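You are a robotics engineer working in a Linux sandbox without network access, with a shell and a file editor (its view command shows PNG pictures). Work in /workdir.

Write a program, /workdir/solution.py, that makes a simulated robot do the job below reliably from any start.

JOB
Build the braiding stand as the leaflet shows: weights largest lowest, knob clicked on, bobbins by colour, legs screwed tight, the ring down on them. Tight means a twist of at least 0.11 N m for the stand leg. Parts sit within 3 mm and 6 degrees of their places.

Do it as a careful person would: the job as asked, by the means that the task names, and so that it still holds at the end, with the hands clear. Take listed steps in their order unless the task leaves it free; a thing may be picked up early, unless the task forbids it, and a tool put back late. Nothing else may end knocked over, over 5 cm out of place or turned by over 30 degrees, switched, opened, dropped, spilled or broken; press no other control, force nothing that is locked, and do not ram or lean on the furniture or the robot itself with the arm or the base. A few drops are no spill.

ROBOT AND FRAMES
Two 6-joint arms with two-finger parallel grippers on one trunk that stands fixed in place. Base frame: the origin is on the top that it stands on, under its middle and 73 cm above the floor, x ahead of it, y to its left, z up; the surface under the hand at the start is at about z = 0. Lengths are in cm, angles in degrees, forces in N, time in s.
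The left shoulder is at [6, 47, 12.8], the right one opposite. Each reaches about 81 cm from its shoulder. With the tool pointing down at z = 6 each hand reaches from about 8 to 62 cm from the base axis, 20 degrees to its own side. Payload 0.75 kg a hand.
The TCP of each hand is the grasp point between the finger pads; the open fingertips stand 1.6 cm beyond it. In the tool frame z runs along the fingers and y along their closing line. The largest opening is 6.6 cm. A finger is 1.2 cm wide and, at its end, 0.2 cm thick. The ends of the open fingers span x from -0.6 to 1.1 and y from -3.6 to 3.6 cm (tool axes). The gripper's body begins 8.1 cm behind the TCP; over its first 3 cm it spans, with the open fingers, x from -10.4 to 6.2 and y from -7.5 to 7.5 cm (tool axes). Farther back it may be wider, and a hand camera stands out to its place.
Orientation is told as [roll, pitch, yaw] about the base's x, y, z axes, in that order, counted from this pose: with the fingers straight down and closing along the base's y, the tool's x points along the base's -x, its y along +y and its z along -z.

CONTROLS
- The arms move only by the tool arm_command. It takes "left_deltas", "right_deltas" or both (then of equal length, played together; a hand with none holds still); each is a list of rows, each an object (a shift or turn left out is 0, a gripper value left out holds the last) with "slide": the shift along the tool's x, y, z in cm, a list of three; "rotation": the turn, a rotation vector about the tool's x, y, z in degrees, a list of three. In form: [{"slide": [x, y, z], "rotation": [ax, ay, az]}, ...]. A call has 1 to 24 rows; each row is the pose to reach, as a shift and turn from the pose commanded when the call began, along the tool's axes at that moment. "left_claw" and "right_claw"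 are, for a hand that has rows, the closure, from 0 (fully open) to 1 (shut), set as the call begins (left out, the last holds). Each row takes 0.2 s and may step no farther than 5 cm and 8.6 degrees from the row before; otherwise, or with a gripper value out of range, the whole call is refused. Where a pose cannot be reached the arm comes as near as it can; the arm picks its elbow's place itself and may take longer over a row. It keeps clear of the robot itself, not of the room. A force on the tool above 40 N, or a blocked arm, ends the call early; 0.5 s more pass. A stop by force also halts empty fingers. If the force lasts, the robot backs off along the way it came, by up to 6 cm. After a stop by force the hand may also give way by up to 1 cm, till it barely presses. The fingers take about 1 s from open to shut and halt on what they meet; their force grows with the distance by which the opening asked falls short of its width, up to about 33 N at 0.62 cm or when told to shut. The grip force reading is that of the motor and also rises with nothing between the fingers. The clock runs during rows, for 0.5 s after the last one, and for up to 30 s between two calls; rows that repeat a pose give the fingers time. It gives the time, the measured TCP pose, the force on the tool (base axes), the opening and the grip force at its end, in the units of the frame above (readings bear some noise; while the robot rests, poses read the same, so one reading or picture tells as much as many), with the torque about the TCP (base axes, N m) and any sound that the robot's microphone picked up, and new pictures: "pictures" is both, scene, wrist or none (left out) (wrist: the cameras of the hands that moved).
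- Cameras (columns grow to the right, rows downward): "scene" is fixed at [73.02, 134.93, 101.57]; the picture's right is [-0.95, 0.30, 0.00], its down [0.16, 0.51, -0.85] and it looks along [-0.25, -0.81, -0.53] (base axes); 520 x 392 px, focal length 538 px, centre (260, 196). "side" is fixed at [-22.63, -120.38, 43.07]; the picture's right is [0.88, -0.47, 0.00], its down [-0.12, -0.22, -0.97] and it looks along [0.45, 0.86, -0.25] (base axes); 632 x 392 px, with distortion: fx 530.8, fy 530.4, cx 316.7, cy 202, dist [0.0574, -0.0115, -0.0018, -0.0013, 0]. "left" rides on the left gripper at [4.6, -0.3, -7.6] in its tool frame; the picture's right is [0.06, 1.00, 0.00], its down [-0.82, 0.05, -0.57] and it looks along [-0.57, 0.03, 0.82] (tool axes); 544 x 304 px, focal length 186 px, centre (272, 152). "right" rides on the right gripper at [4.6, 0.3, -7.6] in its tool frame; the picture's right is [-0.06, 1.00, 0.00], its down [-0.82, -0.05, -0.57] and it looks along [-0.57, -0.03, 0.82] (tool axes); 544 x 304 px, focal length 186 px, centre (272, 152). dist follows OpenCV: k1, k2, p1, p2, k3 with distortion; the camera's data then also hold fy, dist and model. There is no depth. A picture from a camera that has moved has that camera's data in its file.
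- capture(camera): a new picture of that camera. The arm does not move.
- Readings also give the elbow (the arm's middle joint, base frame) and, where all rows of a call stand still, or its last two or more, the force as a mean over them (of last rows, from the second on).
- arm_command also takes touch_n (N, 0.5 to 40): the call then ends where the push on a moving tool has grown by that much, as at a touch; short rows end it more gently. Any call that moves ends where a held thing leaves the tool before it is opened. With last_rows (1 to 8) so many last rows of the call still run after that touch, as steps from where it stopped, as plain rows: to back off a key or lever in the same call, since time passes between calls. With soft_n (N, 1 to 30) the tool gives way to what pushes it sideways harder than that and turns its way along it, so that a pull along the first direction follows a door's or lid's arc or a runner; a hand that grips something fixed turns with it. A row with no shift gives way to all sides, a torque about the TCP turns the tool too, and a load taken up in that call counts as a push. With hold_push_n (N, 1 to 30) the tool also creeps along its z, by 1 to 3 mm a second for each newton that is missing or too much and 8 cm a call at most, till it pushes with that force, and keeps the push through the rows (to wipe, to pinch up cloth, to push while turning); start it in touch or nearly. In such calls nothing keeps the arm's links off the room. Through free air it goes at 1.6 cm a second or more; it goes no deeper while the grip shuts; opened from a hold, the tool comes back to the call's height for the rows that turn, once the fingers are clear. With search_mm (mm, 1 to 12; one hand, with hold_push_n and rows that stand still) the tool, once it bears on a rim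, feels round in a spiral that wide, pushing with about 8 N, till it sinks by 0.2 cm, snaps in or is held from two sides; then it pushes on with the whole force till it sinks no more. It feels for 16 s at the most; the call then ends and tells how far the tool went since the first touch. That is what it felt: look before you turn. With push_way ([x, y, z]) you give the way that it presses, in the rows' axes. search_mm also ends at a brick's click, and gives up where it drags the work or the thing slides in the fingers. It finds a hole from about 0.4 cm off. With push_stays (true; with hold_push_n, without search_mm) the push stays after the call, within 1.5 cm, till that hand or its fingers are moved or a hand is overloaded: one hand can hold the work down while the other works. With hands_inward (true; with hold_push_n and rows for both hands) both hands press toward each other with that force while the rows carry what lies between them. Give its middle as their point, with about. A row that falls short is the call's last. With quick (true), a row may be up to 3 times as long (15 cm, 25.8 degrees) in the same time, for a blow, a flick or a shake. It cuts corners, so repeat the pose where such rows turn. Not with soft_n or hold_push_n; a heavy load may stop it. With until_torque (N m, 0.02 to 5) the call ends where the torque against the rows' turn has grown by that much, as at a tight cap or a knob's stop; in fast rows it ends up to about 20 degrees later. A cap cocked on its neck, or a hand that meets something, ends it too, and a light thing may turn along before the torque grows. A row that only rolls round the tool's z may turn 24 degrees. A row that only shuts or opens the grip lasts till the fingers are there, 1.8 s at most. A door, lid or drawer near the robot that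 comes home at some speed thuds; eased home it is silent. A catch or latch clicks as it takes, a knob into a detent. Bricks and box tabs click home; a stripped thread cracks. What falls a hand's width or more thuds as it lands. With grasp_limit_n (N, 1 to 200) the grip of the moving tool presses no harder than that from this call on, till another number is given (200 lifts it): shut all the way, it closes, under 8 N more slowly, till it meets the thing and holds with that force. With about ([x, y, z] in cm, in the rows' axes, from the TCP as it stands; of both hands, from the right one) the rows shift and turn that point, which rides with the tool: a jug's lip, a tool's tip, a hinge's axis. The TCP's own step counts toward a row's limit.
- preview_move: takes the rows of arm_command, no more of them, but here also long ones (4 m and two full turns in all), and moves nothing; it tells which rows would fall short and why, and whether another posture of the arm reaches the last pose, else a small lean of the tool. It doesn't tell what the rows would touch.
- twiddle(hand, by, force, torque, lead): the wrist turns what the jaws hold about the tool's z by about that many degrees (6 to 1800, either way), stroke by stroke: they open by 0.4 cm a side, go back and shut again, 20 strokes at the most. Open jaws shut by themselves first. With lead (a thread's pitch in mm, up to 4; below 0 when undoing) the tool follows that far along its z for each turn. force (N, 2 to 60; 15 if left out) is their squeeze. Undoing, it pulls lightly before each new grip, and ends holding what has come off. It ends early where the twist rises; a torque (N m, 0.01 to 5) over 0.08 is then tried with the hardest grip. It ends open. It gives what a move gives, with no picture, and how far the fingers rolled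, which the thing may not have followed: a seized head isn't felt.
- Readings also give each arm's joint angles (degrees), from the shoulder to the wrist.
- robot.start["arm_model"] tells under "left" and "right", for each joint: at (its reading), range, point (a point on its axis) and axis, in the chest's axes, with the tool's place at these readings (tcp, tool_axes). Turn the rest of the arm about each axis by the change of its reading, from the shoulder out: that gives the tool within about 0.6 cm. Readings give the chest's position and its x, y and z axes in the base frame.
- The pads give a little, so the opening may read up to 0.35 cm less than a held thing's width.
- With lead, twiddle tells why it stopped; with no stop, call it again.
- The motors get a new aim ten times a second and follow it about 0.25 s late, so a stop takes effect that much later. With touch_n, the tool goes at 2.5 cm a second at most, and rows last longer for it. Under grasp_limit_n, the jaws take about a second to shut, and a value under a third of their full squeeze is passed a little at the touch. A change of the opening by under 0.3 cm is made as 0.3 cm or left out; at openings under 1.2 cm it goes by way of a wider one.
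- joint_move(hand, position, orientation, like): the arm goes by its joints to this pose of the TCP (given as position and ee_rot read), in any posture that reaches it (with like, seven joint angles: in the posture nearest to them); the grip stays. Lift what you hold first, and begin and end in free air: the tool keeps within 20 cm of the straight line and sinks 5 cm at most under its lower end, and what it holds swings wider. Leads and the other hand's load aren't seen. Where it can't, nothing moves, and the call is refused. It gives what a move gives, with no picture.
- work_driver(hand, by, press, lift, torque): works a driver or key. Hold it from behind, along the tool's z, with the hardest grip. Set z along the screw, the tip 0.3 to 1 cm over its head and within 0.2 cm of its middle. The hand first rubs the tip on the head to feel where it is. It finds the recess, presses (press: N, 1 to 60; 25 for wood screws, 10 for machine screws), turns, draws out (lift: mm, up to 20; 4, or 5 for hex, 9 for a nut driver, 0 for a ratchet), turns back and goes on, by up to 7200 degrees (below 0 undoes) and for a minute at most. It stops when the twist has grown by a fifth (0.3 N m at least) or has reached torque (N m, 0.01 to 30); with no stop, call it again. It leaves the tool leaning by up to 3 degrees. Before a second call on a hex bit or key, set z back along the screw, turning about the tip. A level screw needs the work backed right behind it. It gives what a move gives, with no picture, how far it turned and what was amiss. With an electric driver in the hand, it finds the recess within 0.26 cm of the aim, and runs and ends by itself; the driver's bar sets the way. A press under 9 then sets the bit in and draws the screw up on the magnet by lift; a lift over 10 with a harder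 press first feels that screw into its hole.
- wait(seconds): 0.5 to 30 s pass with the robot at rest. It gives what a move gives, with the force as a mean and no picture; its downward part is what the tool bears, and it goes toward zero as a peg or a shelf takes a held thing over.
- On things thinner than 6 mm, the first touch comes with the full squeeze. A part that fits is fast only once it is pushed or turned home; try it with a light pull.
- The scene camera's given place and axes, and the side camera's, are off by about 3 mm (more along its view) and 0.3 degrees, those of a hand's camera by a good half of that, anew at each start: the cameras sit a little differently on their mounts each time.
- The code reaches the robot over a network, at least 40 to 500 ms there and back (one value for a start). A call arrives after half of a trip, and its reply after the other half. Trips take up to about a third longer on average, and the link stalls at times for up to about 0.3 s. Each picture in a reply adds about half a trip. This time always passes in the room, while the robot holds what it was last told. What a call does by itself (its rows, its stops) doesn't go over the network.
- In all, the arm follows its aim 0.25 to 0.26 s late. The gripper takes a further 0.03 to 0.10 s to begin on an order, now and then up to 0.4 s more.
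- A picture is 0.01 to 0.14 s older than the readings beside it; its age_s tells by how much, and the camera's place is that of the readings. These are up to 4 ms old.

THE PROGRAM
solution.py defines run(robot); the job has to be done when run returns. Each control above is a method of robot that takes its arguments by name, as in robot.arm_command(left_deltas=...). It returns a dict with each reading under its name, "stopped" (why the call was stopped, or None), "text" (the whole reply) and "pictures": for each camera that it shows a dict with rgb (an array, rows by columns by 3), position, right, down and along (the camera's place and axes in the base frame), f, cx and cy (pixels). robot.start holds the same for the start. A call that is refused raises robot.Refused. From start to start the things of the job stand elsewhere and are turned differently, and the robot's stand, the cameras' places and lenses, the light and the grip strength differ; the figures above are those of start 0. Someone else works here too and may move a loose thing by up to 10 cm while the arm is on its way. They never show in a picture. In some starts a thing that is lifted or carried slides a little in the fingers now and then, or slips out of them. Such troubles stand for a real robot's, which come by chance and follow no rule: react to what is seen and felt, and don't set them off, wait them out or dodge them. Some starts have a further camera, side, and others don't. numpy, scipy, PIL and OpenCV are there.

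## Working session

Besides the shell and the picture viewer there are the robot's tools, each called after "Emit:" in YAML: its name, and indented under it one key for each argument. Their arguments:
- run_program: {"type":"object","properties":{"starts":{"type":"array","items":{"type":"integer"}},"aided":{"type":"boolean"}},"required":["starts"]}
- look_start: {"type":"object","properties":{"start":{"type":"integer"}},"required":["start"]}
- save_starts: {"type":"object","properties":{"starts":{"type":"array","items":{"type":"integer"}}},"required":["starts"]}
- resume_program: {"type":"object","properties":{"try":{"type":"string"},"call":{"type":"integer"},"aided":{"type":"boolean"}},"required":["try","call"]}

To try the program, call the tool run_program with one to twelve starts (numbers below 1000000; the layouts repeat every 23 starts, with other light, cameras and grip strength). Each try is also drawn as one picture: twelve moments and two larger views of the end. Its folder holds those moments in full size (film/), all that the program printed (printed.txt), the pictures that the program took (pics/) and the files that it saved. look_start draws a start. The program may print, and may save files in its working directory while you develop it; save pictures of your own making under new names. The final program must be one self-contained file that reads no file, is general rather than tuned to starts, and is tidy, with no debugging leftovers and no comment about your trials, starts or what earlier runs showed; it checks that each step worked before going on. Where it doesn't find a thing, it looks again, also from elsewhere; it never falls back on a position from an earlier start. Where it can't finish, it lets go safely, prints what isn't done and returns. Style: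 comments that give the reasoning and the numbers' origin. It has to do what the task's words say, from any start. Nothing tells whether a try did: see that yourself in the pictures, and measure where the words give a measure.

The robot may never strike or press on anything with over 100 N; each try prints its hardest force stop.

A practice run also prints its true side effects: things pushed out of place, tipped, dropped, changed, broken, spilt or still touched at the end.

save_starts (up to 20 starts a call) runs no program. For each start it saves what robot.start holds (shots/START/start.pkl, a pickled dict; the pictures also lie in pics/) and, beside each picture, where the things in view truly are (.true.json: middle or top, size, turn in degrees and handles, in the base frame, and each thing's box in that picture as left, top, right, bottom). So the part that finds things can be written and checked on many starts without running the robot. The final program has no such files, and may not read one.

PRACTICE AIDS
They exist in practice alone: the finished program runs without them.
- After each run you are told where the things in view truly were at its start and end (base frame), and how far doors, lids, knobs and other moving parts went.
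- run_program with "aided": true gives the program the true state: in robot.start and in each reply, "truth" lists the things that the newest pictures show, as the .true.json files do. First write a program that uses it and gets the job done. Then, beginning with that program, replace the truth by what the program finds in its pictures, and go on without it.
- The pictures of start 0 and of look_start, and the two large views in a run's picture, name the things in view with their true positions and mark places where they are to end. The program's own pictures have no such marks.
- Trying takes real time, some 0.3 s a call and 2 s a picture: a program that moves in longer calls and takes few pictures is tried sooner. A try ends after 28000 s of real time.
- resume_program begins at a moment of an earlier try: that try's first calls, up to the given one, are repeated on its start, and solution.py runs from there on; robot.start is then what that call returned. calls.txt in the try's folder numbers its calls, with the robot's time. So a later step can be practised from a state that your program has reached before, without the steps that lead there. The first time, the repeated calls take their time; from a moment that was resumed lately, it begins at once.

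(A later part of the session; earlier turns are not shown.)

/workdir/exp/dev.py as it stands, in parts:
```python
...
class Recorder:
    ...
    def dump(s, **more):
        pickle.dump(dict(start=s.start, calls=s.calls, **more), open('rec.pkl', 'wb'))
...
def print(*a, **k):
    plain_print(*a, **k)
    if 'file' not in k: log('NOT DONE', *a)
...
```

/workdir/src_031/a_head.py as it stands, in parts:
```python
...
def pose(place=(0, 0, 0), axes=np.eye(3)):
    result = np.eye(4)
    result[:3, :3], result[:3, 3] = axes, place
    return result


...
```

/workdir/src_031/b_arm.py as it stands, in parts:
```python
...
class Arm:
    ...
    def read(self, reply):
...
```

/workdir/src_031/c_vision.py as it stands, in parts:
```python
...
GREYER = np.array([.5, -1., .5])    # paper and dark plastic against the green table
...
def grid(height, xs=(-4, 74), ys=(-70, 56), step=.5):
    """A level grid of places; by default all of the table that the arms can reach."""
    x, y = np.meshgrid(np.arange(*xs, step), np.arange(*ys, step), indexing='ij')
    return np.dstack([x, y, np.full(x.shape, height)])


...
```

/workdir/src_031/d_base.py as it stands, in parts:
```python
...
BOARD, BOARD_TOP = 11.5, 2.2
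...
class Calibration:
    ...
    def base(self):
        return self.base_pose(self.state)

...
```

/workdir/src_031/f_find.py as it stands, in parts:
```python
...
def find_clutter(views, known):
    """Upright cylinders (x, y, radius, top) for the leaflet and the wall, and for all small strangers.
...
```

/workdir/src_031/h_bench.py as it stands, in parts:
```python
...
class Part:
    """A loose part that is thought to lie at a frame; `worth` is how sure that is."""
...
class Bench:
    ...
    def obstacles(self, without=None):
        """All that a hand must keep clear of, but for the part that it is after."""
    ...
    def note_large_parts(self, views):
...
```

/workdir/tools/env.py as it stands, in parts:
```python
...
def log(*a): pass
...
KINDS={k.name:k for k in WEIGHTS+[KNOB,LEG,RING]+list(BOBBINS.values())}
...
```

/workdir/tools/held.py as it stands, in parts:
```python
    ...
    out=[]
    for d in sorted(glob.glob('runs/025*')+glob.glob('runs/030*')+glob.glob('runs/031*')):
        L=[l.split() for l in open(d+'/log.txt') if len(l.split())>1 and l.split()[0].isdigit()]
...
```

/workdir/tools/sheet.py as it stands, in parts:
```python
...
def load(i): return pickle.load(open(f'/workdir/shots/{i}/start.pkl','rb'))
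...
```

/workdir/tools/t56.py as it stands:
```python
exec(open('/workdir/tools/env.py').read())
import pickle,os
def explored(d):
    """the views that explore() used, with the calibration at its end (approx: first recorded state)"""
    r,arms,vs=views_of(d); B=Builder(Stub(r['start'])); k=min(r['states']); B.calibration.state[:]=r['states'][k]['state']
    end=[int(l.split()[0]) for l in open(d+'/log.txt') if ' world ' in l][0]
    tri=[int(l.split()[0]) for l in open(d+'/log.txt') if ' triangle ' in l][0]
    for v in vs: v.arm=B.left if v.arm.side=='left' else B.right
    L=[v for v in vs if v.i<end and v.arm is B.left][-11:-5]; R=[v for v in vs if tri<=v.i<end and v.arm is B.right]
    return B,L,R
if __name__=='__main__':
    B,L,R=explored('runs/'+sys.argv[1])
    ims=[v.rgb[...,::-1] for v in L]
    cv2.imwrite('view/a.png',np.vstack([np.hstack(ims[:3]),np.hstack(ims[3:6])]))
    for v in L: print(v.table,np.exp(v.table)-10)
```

View /workdir/view/a.png

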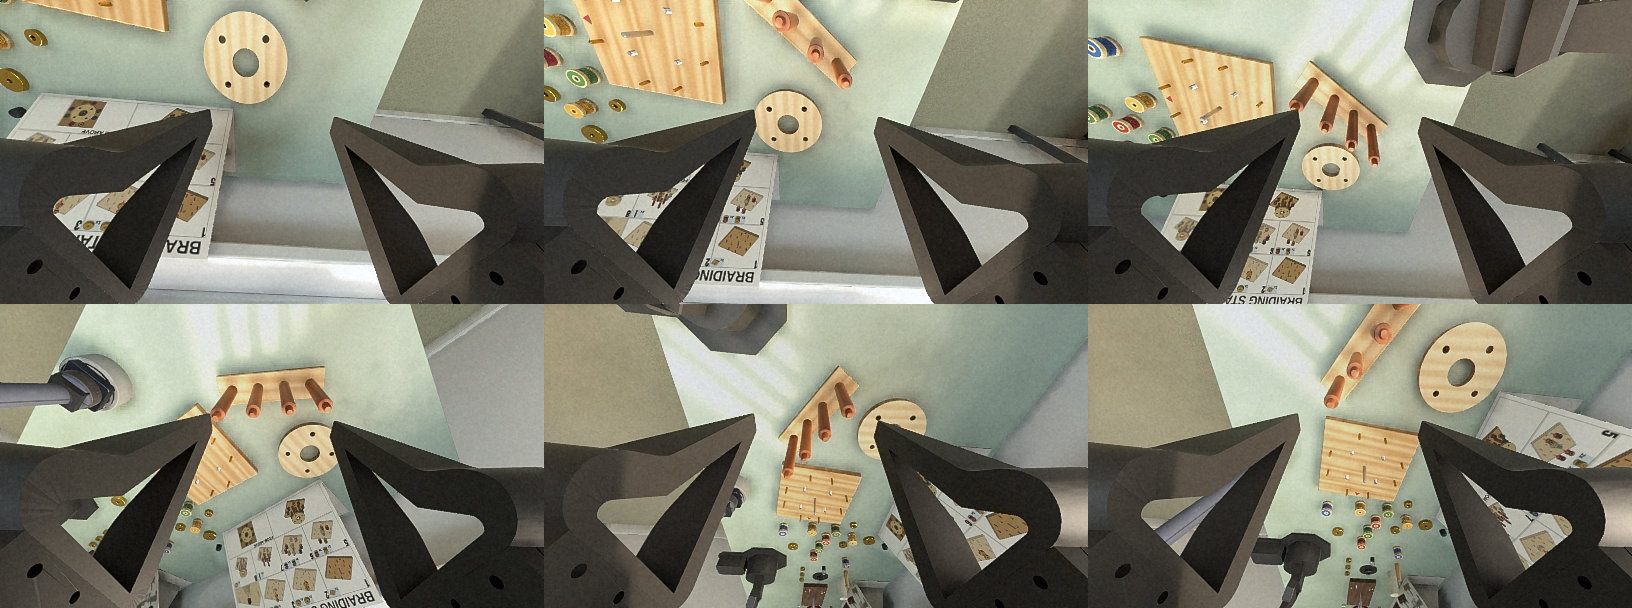

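```bash
cd /workdir && cat > tools/t57.py <<'EOF'
exec(open('/workdir/tools/t56.py').read().split("\nif __name__")[0])
# cache per survey: tints on the 1 cm grid of each view, and the known cylinders
import multiprocessing as mp
def work(d):
    try:
        B,L,R=explored(d); B.note_large_parts(L)
        w=[l for l in open(d+'/log.txt') if ' world ' in l][0]
        for name,at,worth in eval(w[w.index('['):]):
            if name not in('leg','ring'): B.loose.append(Part(KINDS[name],pose(at),worth))
        B.ceiling=None; known=np.vstack([B.obstacles(),(*B.base[:2,3],BOARD,0)]); places=grid(0,step=1.)
        return d[5:],known,[(v.tints(places)[0].astype(np.float16),v.tints(places)[1],v.camera,v.table,np.percentile(v.log.max(2),99.8)) for v in R+L]
    except Exception as e: return d[5:],None,repr(e)
if __name__=='__main__':
    with mp.Pool(2) as p: out=p.map(work,sorted(glob.glob('runs/03[0-9]*')+glob.glob('runs/025*')))
    pickle.dump([o for o in out if o[1] is not None],open('/tmp/clutter.pkl','wb')); print([o for o in out if o[1] is None])
EOF
OMP_NUM_THREADS=1 python3 tools/t57.py; cat > tools/t58.py <<'EOF'
exec(open('/workdir/tools/env.py').read())
import pickle
out=pickle.load(open('/tmp/clutter.pkl','rb'))
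class V:
    def __init__(s,t): s.t,s.seen,s.camera,s.table,s.white=t
    def tints(s,p): return s.t.astype(np.float32),s.seen.copy()
ims=[]
for name,known,vs in out:
    vs=[V(t) for t in vs]; room,st=find_clutter(vs,known); leaf=room[room[:,2]==1]
    o=np.full((126,78,3),255,np.uint8); f=lambda p:(int(p[0]+4),int(55-p[1]))
    for c in known:
        if c[2]<50: cv2.circle(o,f(c),int(c[2]),(200,255,200),-1)
    for c in room: cv2.circle(o,f(c),int(c[2]),(90,90,90),-1)
    for c in st: cv2.circle(o,f(c),1,(0,0,255),-1)
    o=cv2.resize(o,None,fx=1.7,fy=1.7,interpolation=cv2.INTER_NEAREST); cv2.putText(o,name[9:],(0,12),0,.45,(255,0,0)); ims.append(cv2.copyMakeBorder(o,0,2,0,2,0))
while len(ims)%12: ims.append(ims[0]*0)
cv2.imwrite('view/a.png',np.vstack([np.hstack(ims[k:k+12]) for k in range(0,len(ims),12)]))
if len(sys.argv)>1:
  for name,known,vs in out:
    if name.endswith('100'):
        for t in vs[-6:]:
            v=V(t); m=v.t[4:16,96:104][v.seen[4:16,96:104]].astype(float)
            if len(m): print(np.median(m,0),np.median(m@GREYER),np.exp(np.median(m,0)+v.table)-10,np.exp(v.white)-10)
  print(np.percentile([np.exp(t[4])-10 for o in out for t in o[2]],[0,5,25,50,75,100]))
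EOF
python3 tools/t58.py 1
```

```text
[]
[0.14 0.11 0.21] 0.0621337890625 [224.15 229.04 223.26] 245.00002
[0.33 0.28 0.36] 0.04864501953125 [223.79 227.56 219.06] 238.99997
[0.31 0.26 0.35] 0.0675048828125 [217.09 222.11 214.02] 230.00003
[0.31 0.26 0.37] 0.078125 [219.16 223.84 220.04] 232.00002
[181. 207. 236. 253. 255. 255.]
```

View /workdir/view/a.png

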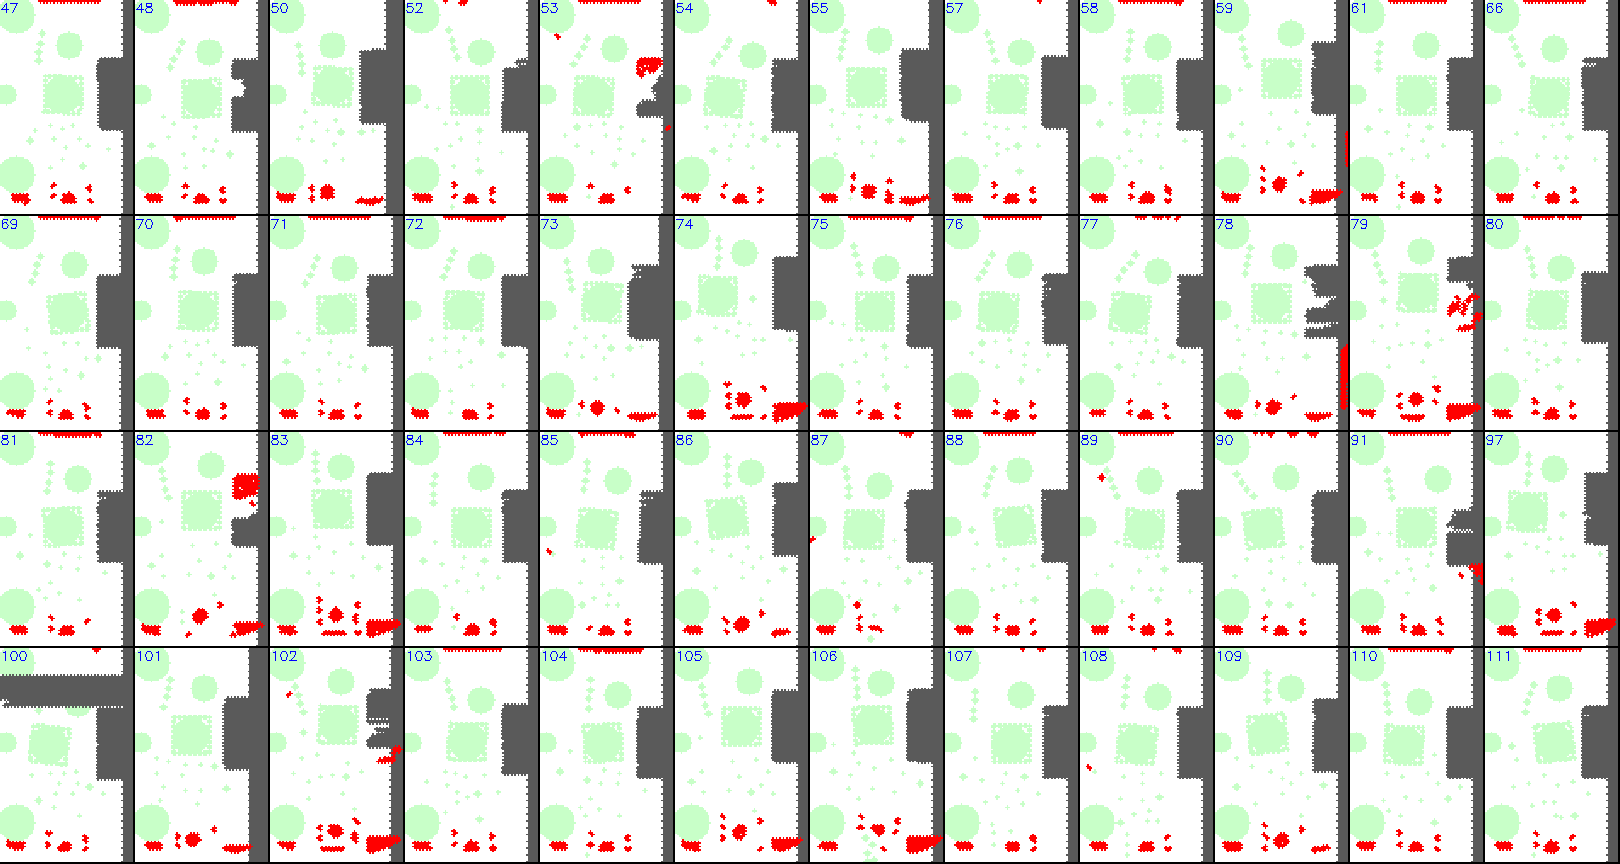

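```bash
cd /workdir && wc -l src/*.py && cat src/f_find.py
```

```text
   110 src/a_head.py
   282 src/b_arm.py
   285 src/c_vision.py
   105 src/d_base.py
   130 src/e_parts.py
   274 src/f_find.py
   155 src/g_plan.py
   291 src/h_bench.py
   487 src/i_build.py
  2119 total
# ---------------------------------------------------------------- finding things from afar

LABEL = lathe([(1.05, 0)], sides=16)     # around a part's hole; there lie both label and brass


def ramp(values, low, high):
    return np.clip((values - low) / (high - low), 0, 1)


def blurred(values, sigma):
    return cv2.GaussianBlur(values.astype(np.float32), (0, 0), sigma)


def clearance(places, cylinders):
    """The distance from each place to the nearest of the cylinders (x, y, radius, ...)."""
    return (cdist(places[:, :2], cylinders[:, :2]) - cylinders[:, 2]).min(1, initial=np.inf)


def peaks(score, least, apart):
    """Indices of the local maxima above a bound, the highest first."""
    top = cv2.dilate(score.astype(np.float32), np.ones((2 * apart + 1,) * 2, np.uint8))
    found = np.argwhere((score.astype(np.float32) >= top) & (score > least))
    return sorted(map(tuple, found), key=lambda at: -score[at])


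def match_wood(views, height, shape, yaws, avoid=None):
    """Place and yaw at which a flat wooden shape best explains the views, and the share explained.

    shape(x, y) is 1 on the wood and negative where bare table has to show around it.
    """
    places = grid(height)
    votes, count = np.zeros(places.shape[:2]), np.zeros(places.shape[:2])
    for view in views:
        tints, seen = view.tints(places)
        votes += seen * (2 * ramp(tints @ WOODEN, .03, .13) - 1)
        count += seen
    wood = (votes / np.maximum(count, 1)).astype(np.float32)
    if avoid is not None:
        wood[norm(places[..., :2] - avoid[:2], axis=2) < BOARD] = -1
    patch, best = grid(0, (-20, 20.1), (-20, 20.1)), (-np.inf,)
    for yaw in yaws:
        x, y, _ = np.moveaxis(patch @ rot_z(yaw), 2, 0)
        template = shape(x, y).astype(np.float32)
        score = cv2.filter2D(wood, -1, template, borderType=cv2.BORDER_CONSTANT) / abs(template).sum()
        at = np.unravel_index(score.argmax(), score.shape)
        best = max(best, (score[at], *places[at][:2], yaw))
    return np.array(best[1:]), best[0]


def board_shape(x, y):
    out = np.maximum(abs(x), abs(y)) - BOARD
    return (out < 0) - 1. * ((out > 0) & (out < 2.5))


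def ring_shape(x, y):
    r = np.hypot(x, y)
    return ((r > RING_BORE) & (r < RING.radius)) - 2. * (r < RING_BORE) - 1. * ((r > RING.radius) & (r < 10))


def find_ring(views, base):
    """The ring's pose on the table, or None."""
    place, score = match_wood(views, RING.height, ring_shape, [0], base[:3, 3])
    if score < .35:
        return None
    found = []
    for view in views:
        for yaw in range(0, 90, 15):
            fit = view.fit_placed(RING.pieces, pose((*place[:2], 0), rot_z(yaw)),
                                  spread_of((.7, .7, .2), (.2, .2, 8)), (6, 4, 3, 2))
            found.append((fit.count * fit.share(RING_HOLES), fit.frame))
    worth, frame = max(found, key=lambda item: item[0])
    return frame if worth > 20 else None


def find_legs(views):
    """Places of upright legs: columns that look red-brown from foot to top in every view."""
    votes = count = 0
    for view in views:
        for height in (4, 7, 10, 13):
            tints, seen = view.tints(grid(height))
            votes, count = votes + seen * ramp(tints @ REDDER, .25, .45), count + seen
    score = blurred(votes / (count + .5), 1.2)
    return [(grid(0)[at], score[at]) for at in peaks(score, .6, 6)]


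def stands_free(view, kind, place):
    """The share of bare table on a line 0.6 cm outside the part's outline."""
    back = inverse(view.camera) @ pose(place)
    points, _ = view.outline(back, lathe([(kind.radius + .6, 0), (kind.radius + .6, kind.height)]), 2)
    pixels = view.pixels(carry(back, points))
    columns, rows = pixels[view.shows(pixels)].round().astype(int).T
    return view.bare[rows, columns].sum() / (len(rows) + 1)


def kinds_by_colour(view, points):
    """The kinds of weight or bobbin that the colour at these points allows."""
    tints = view.tints(points[None])[0][0]
    red, warm = tints @ REDDER, tints @ WARMER
    reddish = red > np.maximum(.3, .65 * warm)
    glare = (tints @ BRIGHT > .15) | (tints[:, 0] + view.table[0] > np.log(235))
    brassy = (warm > .25) | glare & (red > .02)
    for kinds, agree in (([BOBBINS['blue']], warm < -.15), ([BOBBINS['green']], (red < -.04) & (warm > -.05)),
                         ([BOBBINS['red']], reddish), (WEIGHTS + [BOBBINS['yellow']], brassy)):
        if agree.mean() > .8:
            return kinds
    return []


def suspects(view):
    """(kind, place) pairs worth a fit: a small part has a hole in a coloured ring, or is dark."""
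    step, level = .2, 2.4
    eye = view.camera[:3, 3]
    places = grid(level, step=step)
    tints, seen = view.tints(places)
    seen = (blurred(seen, .5 / step) > .97) & (norm(places - eye, axis=2) < 52)
    radius = norm(grid(0, (-1.4, 1.5), (-1.4, 1.5), step), axis=2)
    ring, core = (radius > .8) & (radius < 1.3), radius < .45
    contrast = cv2.filter2D(tints, -1, ring / ring.sum() - core / core.sum())
    holes = (peaks(np.hypot(contrast @ REDDER, contrast @ WARMER) * seen, .06, 2)
             + peaks(contrast @ BRIGHT * seen, .12, 2))
    plastic = tints @ KNOB.pieces[0].colour
    blobs = blurred(plastic, .8 / step) - blurred(plastic, 2 / step)
    found = [(at, kind, kind.height) for at in set(holes) for kind in kinds_by_colour(view, LABEL + places[at])]
    found += [(at, KNOB, KNOB.height / 2) for at in peaks(blobs * seen, .08, 6) if abs(tints[at] @ WARMER) < .2]
    for at, kind, height in found:
        place = (eye + (places[at] - eye) * (height - eye[2]) / (level - eye[2])) * [1, 1, 0]
        if stands_free(view, kind, place) > .5:
            yield kind, place


def fit_standing(view, place, pieces, step):
    """The best of nine fits of an upright part that start `step` apart around a place."""
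    spread = spread_of((.7, .7, .15), (.2, .2, .01))
    return max((view.fit_placed(pieces, pose(place), spread, (view.span(step, place), 2, 2), aside)
                for aside in box((0, -step, step), (0, -step, step), (0,))), key=Fit.share)


def worth_of(kind, fit):
    """From afar a bobbin's rings blur into each other, and even a true one shares only 0.7."""
    return min(.9, fit.share() + .2) if kind in BOBBINS.values() else fit.share()


def sightings(view):
    """(worth, kind, place) of what may be small parts in a view from afar; they may overlap."""
    for kind, place in suspects(view):
        fit = (fit_standing(view, place, kind.plain, .4) if kind is KNOB
               else view.fit_placed(kind.plain, pose(place), spread_of((.3, .3, .15), (.2, .2, .01)), (2, 2)))
        if worth_of(kind, fit) > .55:
            yield worth_of(kind, fit) * stands_free(view, kind, place), kind, fit.frame[:3, 3]


def find_parts(views):
    """Merges the views' sightings; a part is the surer the more of the views in reach show it."""
    groups = []
    for worth, kind, place in sorted((s for view in views for s in sightings(view)), key=lambda s: -s[0]):
        group = next((g for g in groups if g[0] is kind and norm((g[1] - place)[:2]) < .8), None)
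        if group:
            group[2].append(worth)
        else:
            groups.append((kind, place, [worth]))
    found = []
    for kind, place, worths in groups:
        chances = sum(view.has_in_sight(place + kind.height * UP, kind.radius + .3) for view in views)
        found.append((np.mean(worths[:2]) * min(1, len(worths) / (chances + .5)) ** .25, kind, place))
    return sorted(found, key=lambda item: -item[0])


def find_clutter(views, known):
    """Upright cylinders (x, y, radius, top) for the leaflet and the wall, and for all small strangers.

    A spot is free where a third of the near views see bare table on it.
    """
    places, seen, bare = grid(0, step=1.), 0, 0
    for view in views:
        tints, in_view = view.tints(places)
        in_view &= norm(places - view.camera[:3, 3], axis=2) < 52
        glare = (tints + view.table).max(2) > np.log(240)       # sunlit table loses its green
        green = (blurred(tints @ GREYER, .6) < .03) & (abs(tints @ WARMER) < .15)
        seen, bare = seen + in_view, bare + (in_view & (green | glare))
    table, x, places = bare > seen / 3, places[..., 0], places[..., :2]
    solid = (seen > 0) & ~table & (clearance(places.reshape(-1, 2), known) > 2).reshape(x.shape)
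    solid = cv2.morphologyEx(np.uint8(solid), cv2.MORPH_OPEN, np.ones((2, 2), np.uint8))
    _, labels, stats, _ = cv2.connectedComponentsWithStats(cv2.dilate(solid, np.ones((3, 3), np.uint8)))
    # The leaflet hides all behind it, but leans back: it rises by less than 1.6 cm for each cm.
    large = (solid > 0) & (stats[labels, cv2.CC_STAT_AREA] > 250)
    behind = np.cumsum(np.maximum.accumulate(large, axis=0), axis=0)
    sparse = np.indices(x.shape).sum(0) % 2 == 0
    leaflet = np.dstack([places, np.ones(x.shape), np.minimum(1.6 * behind, 30)])[sparse & (behind > 0)]
    # The wall rises where the table ends, and its sill stands out by 5 cm.
    wall = [(np.percentile(x[table], 99.9) + 4.5, y, 10, 60) for y in range(-70, 60, 4)]
    strangers = [(*at, 1, 11) for at in places[sparse & (solid > 0) & (behind == 0)]]
    return np.vstack([leaflet, wall]), np.reshape(strangers, (-1, 4))


# ---------------------------------------------------------------- finding what has fallen

def support(base, places):
    """The height of the table or the board under these places."""
    return BOARD_TOP * (abs(carry(inverse(base), places))[..., :2].max(-1) < BOARD)


def strays(views, base, known):
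    """Places, clear of the known cylinders, where something small looks like neither table nor board."""
    places, votes, count = grid(1.4, step=.3), 0, 0
    places[..., 2] += support(base, places)
    scales = np.c_[REDDER / .15, WARMER / .25, BRIGHT / .6]     # how much shade and grain change each
    for view in views:
        tints, seen = view.tints(places)
        seen &= norm(places - view.camera[:3, 3], axis=2) < 45
        board = tints[seen & (places[..., 2] > BOARD_TOP)]
        odd = norm(tints @ scales, axis=2)
        if len(board) > 200:
            odd = np.minimum(odd, norm((tints - np.median(board, axis=0)) @ scales, axis=2))
        votes, count = votes + seen * ramp(odd, .6, 1.2), count + seen
    odd, found = votes / (count + .3), []
    odd[odd > 0] *= clearance(places[odd > 0], known) > .4
    for at in peaks(blurred(odd, 1.7) - blurred(odd, 12), .27, 3):
        if all(norm(places[at] - place) > 1.2 for place in found):
            found.append(places[at])
    return found


def fit_through(views, pieces, frame, spread):
    """Fits a model in one view after the other, each going on from what the earlier ones showed."""
    fits = []
    for view in views:
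        fits.append(view.fit_placed(pieces, frame, spread, (view.span(.45, frame[:3, 3]), 3, 2, 2)))
        # Even when calibrated, two views disagree by about 0.15 cm.
        frame, spread = fits[-1].frame, fits[-1].spread + spread_of((.15, .15, .03), .1)
    return Fit(frame, spread, np.concatenate([fit.which for fit in fits]), np.concatenate([fit.good for fit in fits]))


def has_its_colour(view, kind, frame):
    """Whether the end or the side that faces the camera has this kind's colour."""
    if kind in (KNOB, LEG, RING):
        return True
    eye = carry(inverse(frame), view.camera[:3, 3])
    side = lathe([(kind.radius - .1, kind.height * level) for level in (.4, .5, .6)])
    side = side[side[:, :2] @ eye[:2] > .7 * kind.radius * norm(eye[:2])]
    return kind in kinds_by_colour(view, carry(frame, LABEL + kind.height * UP if eye[2] > .6 * norm(eye) else side))


def fit_fallen(views, kind, place, base, propped, hints=()):
    """The best fit of a part that lies in any way on the table or the board at a place, or None.

    It rests on an end or on its side, unless something is near on which it may be `propped`.
    """
    place = np.r_[place[:2], support(base, place)]
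    views = sorted((view for view in views if view.has_in_sight(place + UP, .5)),
                   key=lambda view: norm(view.camera[:3, 3] - place))[:3]
    if not views:
        return None
    frames, starts = list(hints), []
    for tilt in np.arange(0, 181 if kind is KNOB else 91, 22.5 if propped else 90):
        count = 1 + int(max(17, 5 * kind.height) * heading(tilt)[1])    # so that its ends step by 0.6 cm
        frames += [kind.resting(place, rot_z(360 * k / count) @ rot_y(tilt)) for k in range(count)]
    for frame in frames:
        score, frame = views[0].sweep(frame, kind.pieces, max(1.8, .4 * kind.height))
        if has_its_colour(views[0], kind, frame):
            starts.append((score, frame))
    starts = [frame for _, frame in sorted(starts, key=lambda start: -start[0])]
    resting = [kind.resting((*kind.middle(frame)[:2], place[2]), frame[:3, :3])
               for frame in starts if abs(wrap(tilt_of(frame), 90)) < 1]
    views = views[:1] + views[::-1]
    fits = [(1, fit_through(views, kind.pieces, frame, spread_of((.5, .5, .12), (1.5, 1.5, 10))))
            for frame in resting[:7]]
    for frame in starts[:7] if propped else []:
        fit = fit_through(views, kind.pieces, frame, spread_of((.5, .5, 1), 12))
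        points = carry(fit.frame, kind.points)
        if np.percentile(points[:, 2] - support(base, points), 8) > -.3:
            fits.append((.92, fit))     # with more freedom it has to fit better
    return max(fits, key=lambda item: item[0] * item[1].merit())[1] if fits else None
```

```bash
cd /workdir && cat src/c_vision.py && cat tools/t57.py tools/t58.py
```

```text
# ---------------------------------------------------------------- seeing

OPEN = 6.6      # the fingers' largest opening
TIP = 1.6       # the fingertips beyond the TCP
GAMMA = 2.2     # of the pictures' encoding

# Directions in log colour. Ratios of channels hardly change with shade or exposure.
BRIGHT = np.ones(3) / 3
REDDER = np.array([1., -1., 0.])    # legs and red marks against wood
WARMER = np.array([1., 0., -1.])    # brass against wood, wood against steel
WOODEN = (REDDER + WARMER) / 2      # wood against the green table, also where the sun bleaches it
GREYER = np.array([.5, -1., .5])    # paper and dark plastic against the green table
ANY = np.zeros(3)                   # any change, where the background is not known


def camera_pose(picture):
    axes = np.c_[picture['right'], picture['down'], picture['along']]
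    return pose(picture['position'], Rotation.from_matrix(axes).as_matrix())


def grid(height, xs=(-4, 74), ys=(-70, 56), step=.5):
    """A level grid of places; by default all of the table that the arms can reach."""
    x, y = np.meshgrid(np.arange(*xs, step), np.arange(*ys, step), indexing='ij')
    return np.dstack([x, y, np.full(x.shape, height)])


def finger_solids(width):
    """Blade and knuckle of both fingers in the tool's frame, traced in the hand's own pictures."""
    blade = np.vstack([box((-.65, .65), (0, .25), (TIP + .1,)), box((-1.75, 1.75), (2.3,), (-3.5,)),
                       box((-2.2, 2.8), (.25,), (-5,)), box((-2,), (.3, 2.6), (-7,))])
    knuckle = box((1, 2.9), (.25, 2.7), (-5.05, -7))
    return [(solid + [0, width / 2, 0]) * [1, sign, 1] for solid in (blade, knuckle) for sign in (-1, 1)]


def in_front(frame, corners):
    """The corners of what is left of a convex solid when it is cut off 1.5 cm before the camera."""
    depth = carry(frame, corners)[:, 2] - 1.5
    front = depth > 0
    share = (depth[front, None] / (depth[front, None] - depth[~front]))[..., None]
    cuts = corners[front, None] + share * (corners[~front] - corners[front, None])
    return np.vstack([corners[front], cuts.reshape(-1, 3)])


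class Piece:
    """A convex solid, or a flat mark on one, whose outline a picture should show.

    `colour` is the direction in log colour that is higher inside than outside, by `least` or more;
    without it the piece only hides others. `trust` weighs its edge points.
    """

    def __init__(self, corners, colour=None, least=.08, trust=1., layer=0, fine=False, facing=0):
        self.corners, self.colour, self.least, self.trust = corners, colour, least, trust
        self.layer = layer      # -1: lies under all else, 0: ordered by distance, 1: a mark on top
        self.fine = fine        # too close to another edge to be told from it at a distance
        self.facing = facing    # a mark shows only from above (1) or from below (-1)
        self.middle = corners.mean(0)


class View:
    """A hand camera's picture, with the arm's readings at that moment."""

    def __init__(self, picture, arm):
        self.arm, self.q, self.width = arm, arm.q.copy(), arm.width
        self.rgb, self.focal = picture['rgb'], picture['f']
        self.centre = np.array([picture['cx'], picture['cy']]) - .5
        self.log = np.log(self.rgb.astype(np.float32) + 10)     # the offset tames noise in the dark
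        self.hidden = np.zeros(self.rgb.shape[:2], np.uint8)
        for solid in finger_solids(arm.width):
            self.paint(self.hidden, carry(inverse(arm.lens()), solid), 4)
        self.fingers = self.hidden.copy()
        if arm.load:
            self.hide(arm.load, arm.tool() @ arm.held, 7)

    @property
    def camera(self):
        return self.arm.tool(self.q) @ self.arm.lens()

    def pixels(self, points):
        """Pixel places of points in the camera's frame."""
        return points[..., :2] / np.maximum(points[..., 2:], .3) * self.focal + self.centre

    def span(self, length, place):
        """A length at a place in the room, in pixels; at least 2."""
        return max(2, length * self.focal / norm(place - self.camera[:3, 3]))

    def has_in_sight(self, place, radius):
        """Whether a level circle lies in the picture, clear of the fingers and near enough to be told."""
        return self.colours(lathe([(radius, 0)], place, 8)[None])[1].all() and norm(self.camera[:3, 3] - place) < 45

    def paint(self, mask, corners, margin):
        """Marks a convex solid, given in the camera's frame, in a mask."""
        corners = in_front(np.eye(4), corners)
        if len(corners) > 2:
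            hull = cv2.convexHull(self.pixels(corners).clip(-5e3, 5e3).round().astype(np.int32))
            cv2.fillConvexPoly(mask, hull, 1)
            cv2.polylines(mask, [hull], True, 1, 2 * margin)

    def shows(self, pixels, hidden=None):
        """Which of these pixels lie in the picture and clear of the fingers."""
        hidden = self.hidden if hidden is None else hidden
        at = pixels.round().astype(int)
        inside = ((at > 1) & (at < np.array(hidden.shape[::-1]) - 2)).all(-1)
        inside[inside] = hidden[at[inside][:, 1], at[inside][:, 0]] == 0
        return inside

    def sample(self, pixels):
        """Log colours at a two-dimensional array of pixel places."""
        return cv2.remap(self.log, pixels.astype(np.float32), None, cv2.INTER_LINEAR,
                         borderMode=cv2.BORDER_REPLICATE)

    def colours(self, points):
        """Log colours at a two-dimensional array of places in the room, and which are in sight."""
        seen = carry(inverse(self.camera), points)
        pixels = self.pixels(seen).clip(-9, 9999)
        return self.sample(pixels), self.shows(pixels) & (seen[..., 2] > .5)

    @cached_property
    def table(self):
        """The table's log colour: that of the greener half of the ground in sight."""
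        ground, seen = self.colours(grid(0, (5, 55), (-55, 45), 1.))
        ground = ground[seen] if seen.any() else np.zeros((1, 3))
        return np.median(ground[ground @ REDDER <= np.median(ground @ REDDER)], axis=0)

    def tints(self, points):
        """Like `colours`, but counted from the table's colour."""
        colours, seen = self.colours(points)
        return colours - self.table, seen

    @cached_property
    def bare(self):
        """A mask of the pixels that show bare table."""
        tints = cv2.GaussianBlur(self.log, (0, 0), 1) - self.table
        return (tints @ GREYER < .06) & (abs(tints @ WARMER) < .13)

    def is_bare(self, place):
        """Whether bare table shows all around a place that is in sight."""
        column, row = self.pixels(carry(inverse(self.camera), place)).round().astype(int)
        return self.bare[row - 2:row + 3, column - 2:column + 3].all()

    def outline(self, frame, corners, gap):
        """Points `gap` pixels apart on a convex solid's outline, and the outward normals there."""
        corners = in_front(frame, corners)
        seen = carry(frame, corners)
        if len(corners) < 3:
            return np.zeros((0, 3)), np.zeros((0, 2))
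        pixels = self.pixels(seen)
        a = cv2.convexHull(pixels.astype(np.float32), returnPoints=False)[:, 0]
        b = np.roll(a, -1)
        sides = pixels[b] - pixels[a]
        lengths = norm(sides, axis=1) + 1e-9
        ends = np.r_[0, np.cumsum(lengths)]
        along = np.arange(gap / 2, ends[-1], gap)
        k = np.searchsorted(ends, along) - 1
        t = (along - ends[k]) / lengths[k]
        t = t * seen[a[k], 2] / (t * seen[a[k], 2] + (1 - t) * seen[b[k], 2])   # undo perspective
        points = corners[a[k]] + (corners[b[k]] - corners[a[k]]) * t[:, None]
        return points, np.c_[sides[k, 1], -sides[k, 0]] / lengths[k, None]

    def edges(self, pixels, normals, colours, reach):
        """Offset along each normal of the best colour step within reach, and that step's size."""
        offsets = np.arange(-reach - 3, reach + 3.01, .5)
        line = pixels[:, None] + normals[:, None] * offsets[None, :, None]
        aside = .8 * np.c_[-normals[:, 1], normals[:, 0]][:, None]
        # A lens blurs light, not its logarithm: only in linear light does an edge stay in its place.
        light = np.exp(GAMMA * (self.sample(line + aside) + self.sample(line - aside)) / 2)
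        profile = light / light.mean(1, keepdims=True) / GAMMA
        taps = np.arange(-6, 7) * .5
        kernel = -taps * np.exp(-(taps / .9) ** 2 / 2)
        step = cv2.filter2D(profile, -1, kernel[None] / kernel[kernel > 0].sum())[:, 5:-5]
        step = np.where(colours.any(1)[:, None], (step * colours[:, None]).sum(2), norm(step, axis=2))
        offsets = offsets[6:-6]
        left, mid, right = step[:, :-2], step[:, 1:-1], step[:, 2:]
        score = np.where((mid > left) & (mid >= right), mid * np.exp(-.7 * (offsets / reach) ** 2), 0)
        best = np.arange(len(pixels)), score.argmax(1)
        a, b, c = left[best], mid[best], right[best]
        peak = offsets[best[1]] + (.25 * (a - c) / np.minimum(a - 2 * b + c, -1e-6)).clip(-.5, .5)
        return peak, np.where(score[best] > 0, b, 0)

    def visible(self, frame, pieces, hidden):
        """The pieces' outline points that are in sight, their normals, and the piece of each."""
        hidden, found = hidden.copy(), []
        for k in sorted(range(len(pieces)), key=lambda k: (-pieces[k].layer, norm(carry(frame, pieces[k].middle)))):
            piece, ray = pieces[k], carry(frame, pieces[k].middle)
            turned_away = piece.facing and piece.facing * frame[:3, 2] @ ray > -.25 * norm(ray)
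            if piece.colour is not None and not turned_away:
                points, normals = self.outline(frame, piece.corners, 2.)
                keep = self.shows(self.pixels(carry(frame, points)), hidden)
                found.append((points[keep], normals[keep], np.full(keep.sum(), k)))
            if piece.layer == 0:
                self.paint(hidden, carry(frame, piece.corners), 2)
        return (np.concatenate(column) for column in zip(*found))

    @cached_property
    def creases(self):
        """For each of eight directions, from 0 to 1, how plainly an edge crosses it at each pixel."""
        right, down = (cv2.Sobel(self.log, -1, *order) / 8 for order in ((1, 0), (0, 1)))
        slopes = np.array([norm(right * x + down * y, axis=2) for x, y, _ in map(heading, np.arange(8) * 22.5)])
        return ramp(slopes - np.roll(slopes, 4, axis=0), 0, .15) * (self.hidden == 0)

    def sweep(self, frame, pieces, reach):
        """Slides a model from a frame in the room across the picture by up to `reach` cm.

        Gives the best score, and the frame that has it.
        """
        frame = inverse(self.camera) @ frame
        points, normals, _ = self.visible(frame, pieces, self.hidden)
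        scale = self.focal / max(frame[2, 3], 5)
        steps = np.arange(-int(reach * scale), reach * scale, dtype=int)
        shifts = np.stack(np.meshgrid(steps, steps), -1).reshape(-1, 1, 2)
        at = (self.pixels(carry(frame, points)).round().astype(int) + shifts).clip(0, np.array(self.hidden.shape[::-1]) - 1)
        ways = np.round(bearing(normals.T) / 22.5).astype(int) % 8
        scores = (self.creases[ways, at[..., 1], at[..., 0]] - .3).sum(1)
        return scores.max(), self.camera @ pose((*shifts[scores.argmax(), 0] / scale, 0)) @ frame

    def match(self, frame, pieces, reach, hidden):
        """Pairs the pieces' visible outline points with edges of the picture."""
        points, normals, which = self.visible(frame, pieces, hidden)
        pixels = self.pixels(carry(frame, points))
        if not len(points):
            return points, normals, pixels, which, np.zeros(0)
        colours = np.array([np.zeros(3) if p.colour is None else p.colour for p in pieces])
        offsets, steps = self.edges(pixels, normals, colours[which], reach)
        trust = np.array([p.trust for p in pieces])[which]
        trust[steps < np.array([p.least for p in pieces])[which]] = 0
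        return points, normals, pixels + normals * offsets[:, None], which, trust

    def fit(self, pieces, guess, spread, reaches, hidden=None, start=None):
        """Moves a model, from a guess in the camera's frame, till its outlines lie on edges.

        `spread` is the guess's covariance; `reaches` are the search distances in pixels, round by
        round. Neighbouring edge points share their errors, so each counts as good to only 0.8 px.
        """
        hidden = self.hidden if hidden is None else hidden
        prior, frame = np.linalg.inv(spread), guess if start is None else start
        for reach in reaches:
            points, normals, targets, which, trust = self.match(frame, pieces, reach, hidden)
            scale = max(.8, reach * .3)
            for _ in range(3):
                seen = carry(frame, points)
                miss = ((targets - self.pixels(seen)) * normals).sum(1)
                depth = seen[:, 2:]
                slope = self.focal / depth * np.c_[normals, -(normals * seen[:, :2]).sum(1) / depth[:, 0]]
                rows = np.c_[slope, np.radians(np.cross(seen - frame[:3, 3], slope))]
                weight = trust / (1 + (miss / scale) ** 2) ** 2 / scale ** 2
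                information = rows.T @ (rows * weight[:, None]) + prior
                pull = rows.T @ (miss * weight) - prior @ difference(frame, guess)
                frame = displaced(frame, np.linalg.solve(information, pull))
        return Fit(frame, np.linalg.inv(information), which, (trust > 0) & (abs(miss) < 1.2))

    def fit_placed(self, pieces, guess, spread, reaches, aside=(0, 0, 0)):
        """Like `fit`, but all in the room's frame; the search starts `aside` of the guess."""
        camera = self.camera
        back, axes = inverse(camera), np.kron(np.eye(2), camera[:3, :3])
        fit = self.fit(pieces, back @ guess, axes.T @ spread @ axes, reaches, start=back @ pose(aside) @ guess)
        return Fit(camera @ fit.frame, axes @ fit.spread @ axes.T, fit.which, fit.good)

    def hide(self, kind, frame, margin):
        """Leaves a part's pixels out of all later fits."""
        self.paint(self.hidden, carry(inverse(self.camera) @ frame, kind.points), margin)


class Fit:
    """A model's pose, that pose's covariance, and how well the picture bears it out."""

    def __init__(self, frame, spread, which, good):
        self.frame, self.spread, self.which, self.good = frame, spread, which, good
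        self.count = int(good.sum())

    def share(self, pieces=None):
        """The part of the (chosen) pieces' visible outline that lies on an edge."""
        good = self.good if pieces is None else self.good[np.isin(self.which, pieces)]
        return good.sum() / (len(good) + 4)

    def merit(self):
        """Ranks unlike models: a plain one that fits a part of a thing explains fewer of its edges."""
        return self.count * self.share() ** 2


def spread_of(shift, tilt, axes=np.eye(3)):
    """Covariance of a pose whose errors along and about the given axes have these sizes."""
    root = np.zeros((6, 6))
    root[:3, :3], root[3:, 3:] = axes * shift, axes * tilt
    return root @ root.T


exec(open('/workdir/tools/t56.py').read().split("\nif __name__")[0])
# cache per survey: tints on the 1 cm grid of each view, and the known cylinders
import multiprocessing as mp
def work(d):
    try:
        B,L,R=explored(d); B.note_large_parts(L)
        w=[l for l in open(d+'/log.txt') if ' world ' in l][0]
        for name,at,worth in eval(w[w.index('['):]):
            if name not in('leg','ring'): B.loose.append(Part(KINDS[name],pose(at),worth))
        B.ceiling=None; known=np.vstack([B.obstacles(),(*B.base[:2,3],BOARD,0)]); places=grid(0,step=1.)
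        return d[5:],known,[(v.tints(places)[0].astype(np.float16),v.tints(places)[1],v.camera,v.table,np.percentile(v.log.max(2),99.8)) for v in R+L]
    except Exception as e: return d[5:],None,repr(e)
if __name__=='__main__':
    with mp.Pool(2) as p: out=p.map(work,sorted(glob.glob('runs/03[0-9]*')+glob.glob('runs/025*')))
    pickle.dump([o for o in out if o[1] is not None],open('/tmp/clutter.pkl','wb')); print([o for o in out if o[1] is None])
exec(open('/workdir/tools/env.py').read())
import pickle
out=pickle.load(open('/tmp/clutter.pkl','rb'))
class V:
    def __init__(s,t): s.t,s.seen,s.camera,s.table,s.white=t
    def tints(s,p): return s.t.astype(np.float32),s.seen.copy()
ims=[]
for name,known,vs in out:
    vs=[V(t) for t in vs]; room,st=find_clutter(vs,known); leaf=room[room[:,2]==1]
    o=np.full((126,78,3),255,np.uint8); f=lambda p:(int(p[0]+4),int(55-p[1]))
    for c in known:
        if c[2]<50: cv2.circle(o,f(c),int(c[2]),(200,255,200),-1)
    for c in room: cv2.circle(o,f(c),int(c[2]),(90,90,90),-1)
    for c in st: cv2.circle(o,f(c),1,(0,0,255),-1)
    o=cv2.resize(o,None,fx=1.7,fy=1.7,interpolation=cv2.INTER_NEAREST); cv2.putText(o,name[9:],(0,12),0,.45,(255,0,0)); ims.append(cv2.copyMakeBorder(o,0,2,0,2,0))
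while len(ims)%12: ims.append(ims[0]*0)
cv2.imwrite('view/a.png',np.vstack([np.hstack(ims[k:k+12]) for k in range(0,len(ims),12)]))
if len(sys.argv)>1:
  for name,known,vs in out:
    if name.endswith('100'):
        for t in vs[-6:]:
            v=V(t); m=v.t[4:16,96:104][v.seen[4:16,96:104]].astype(float)
            if len(m): print(np.median(m,0),np.median(m@GREYER),np.exp(np.median(m,0)+v.table)-10,np.exp(v.white)-10)
  print(np.percentile([np.exp(t[4])-10 for o in out for t in o[2]],[0,5,25,50,75,100]))
```

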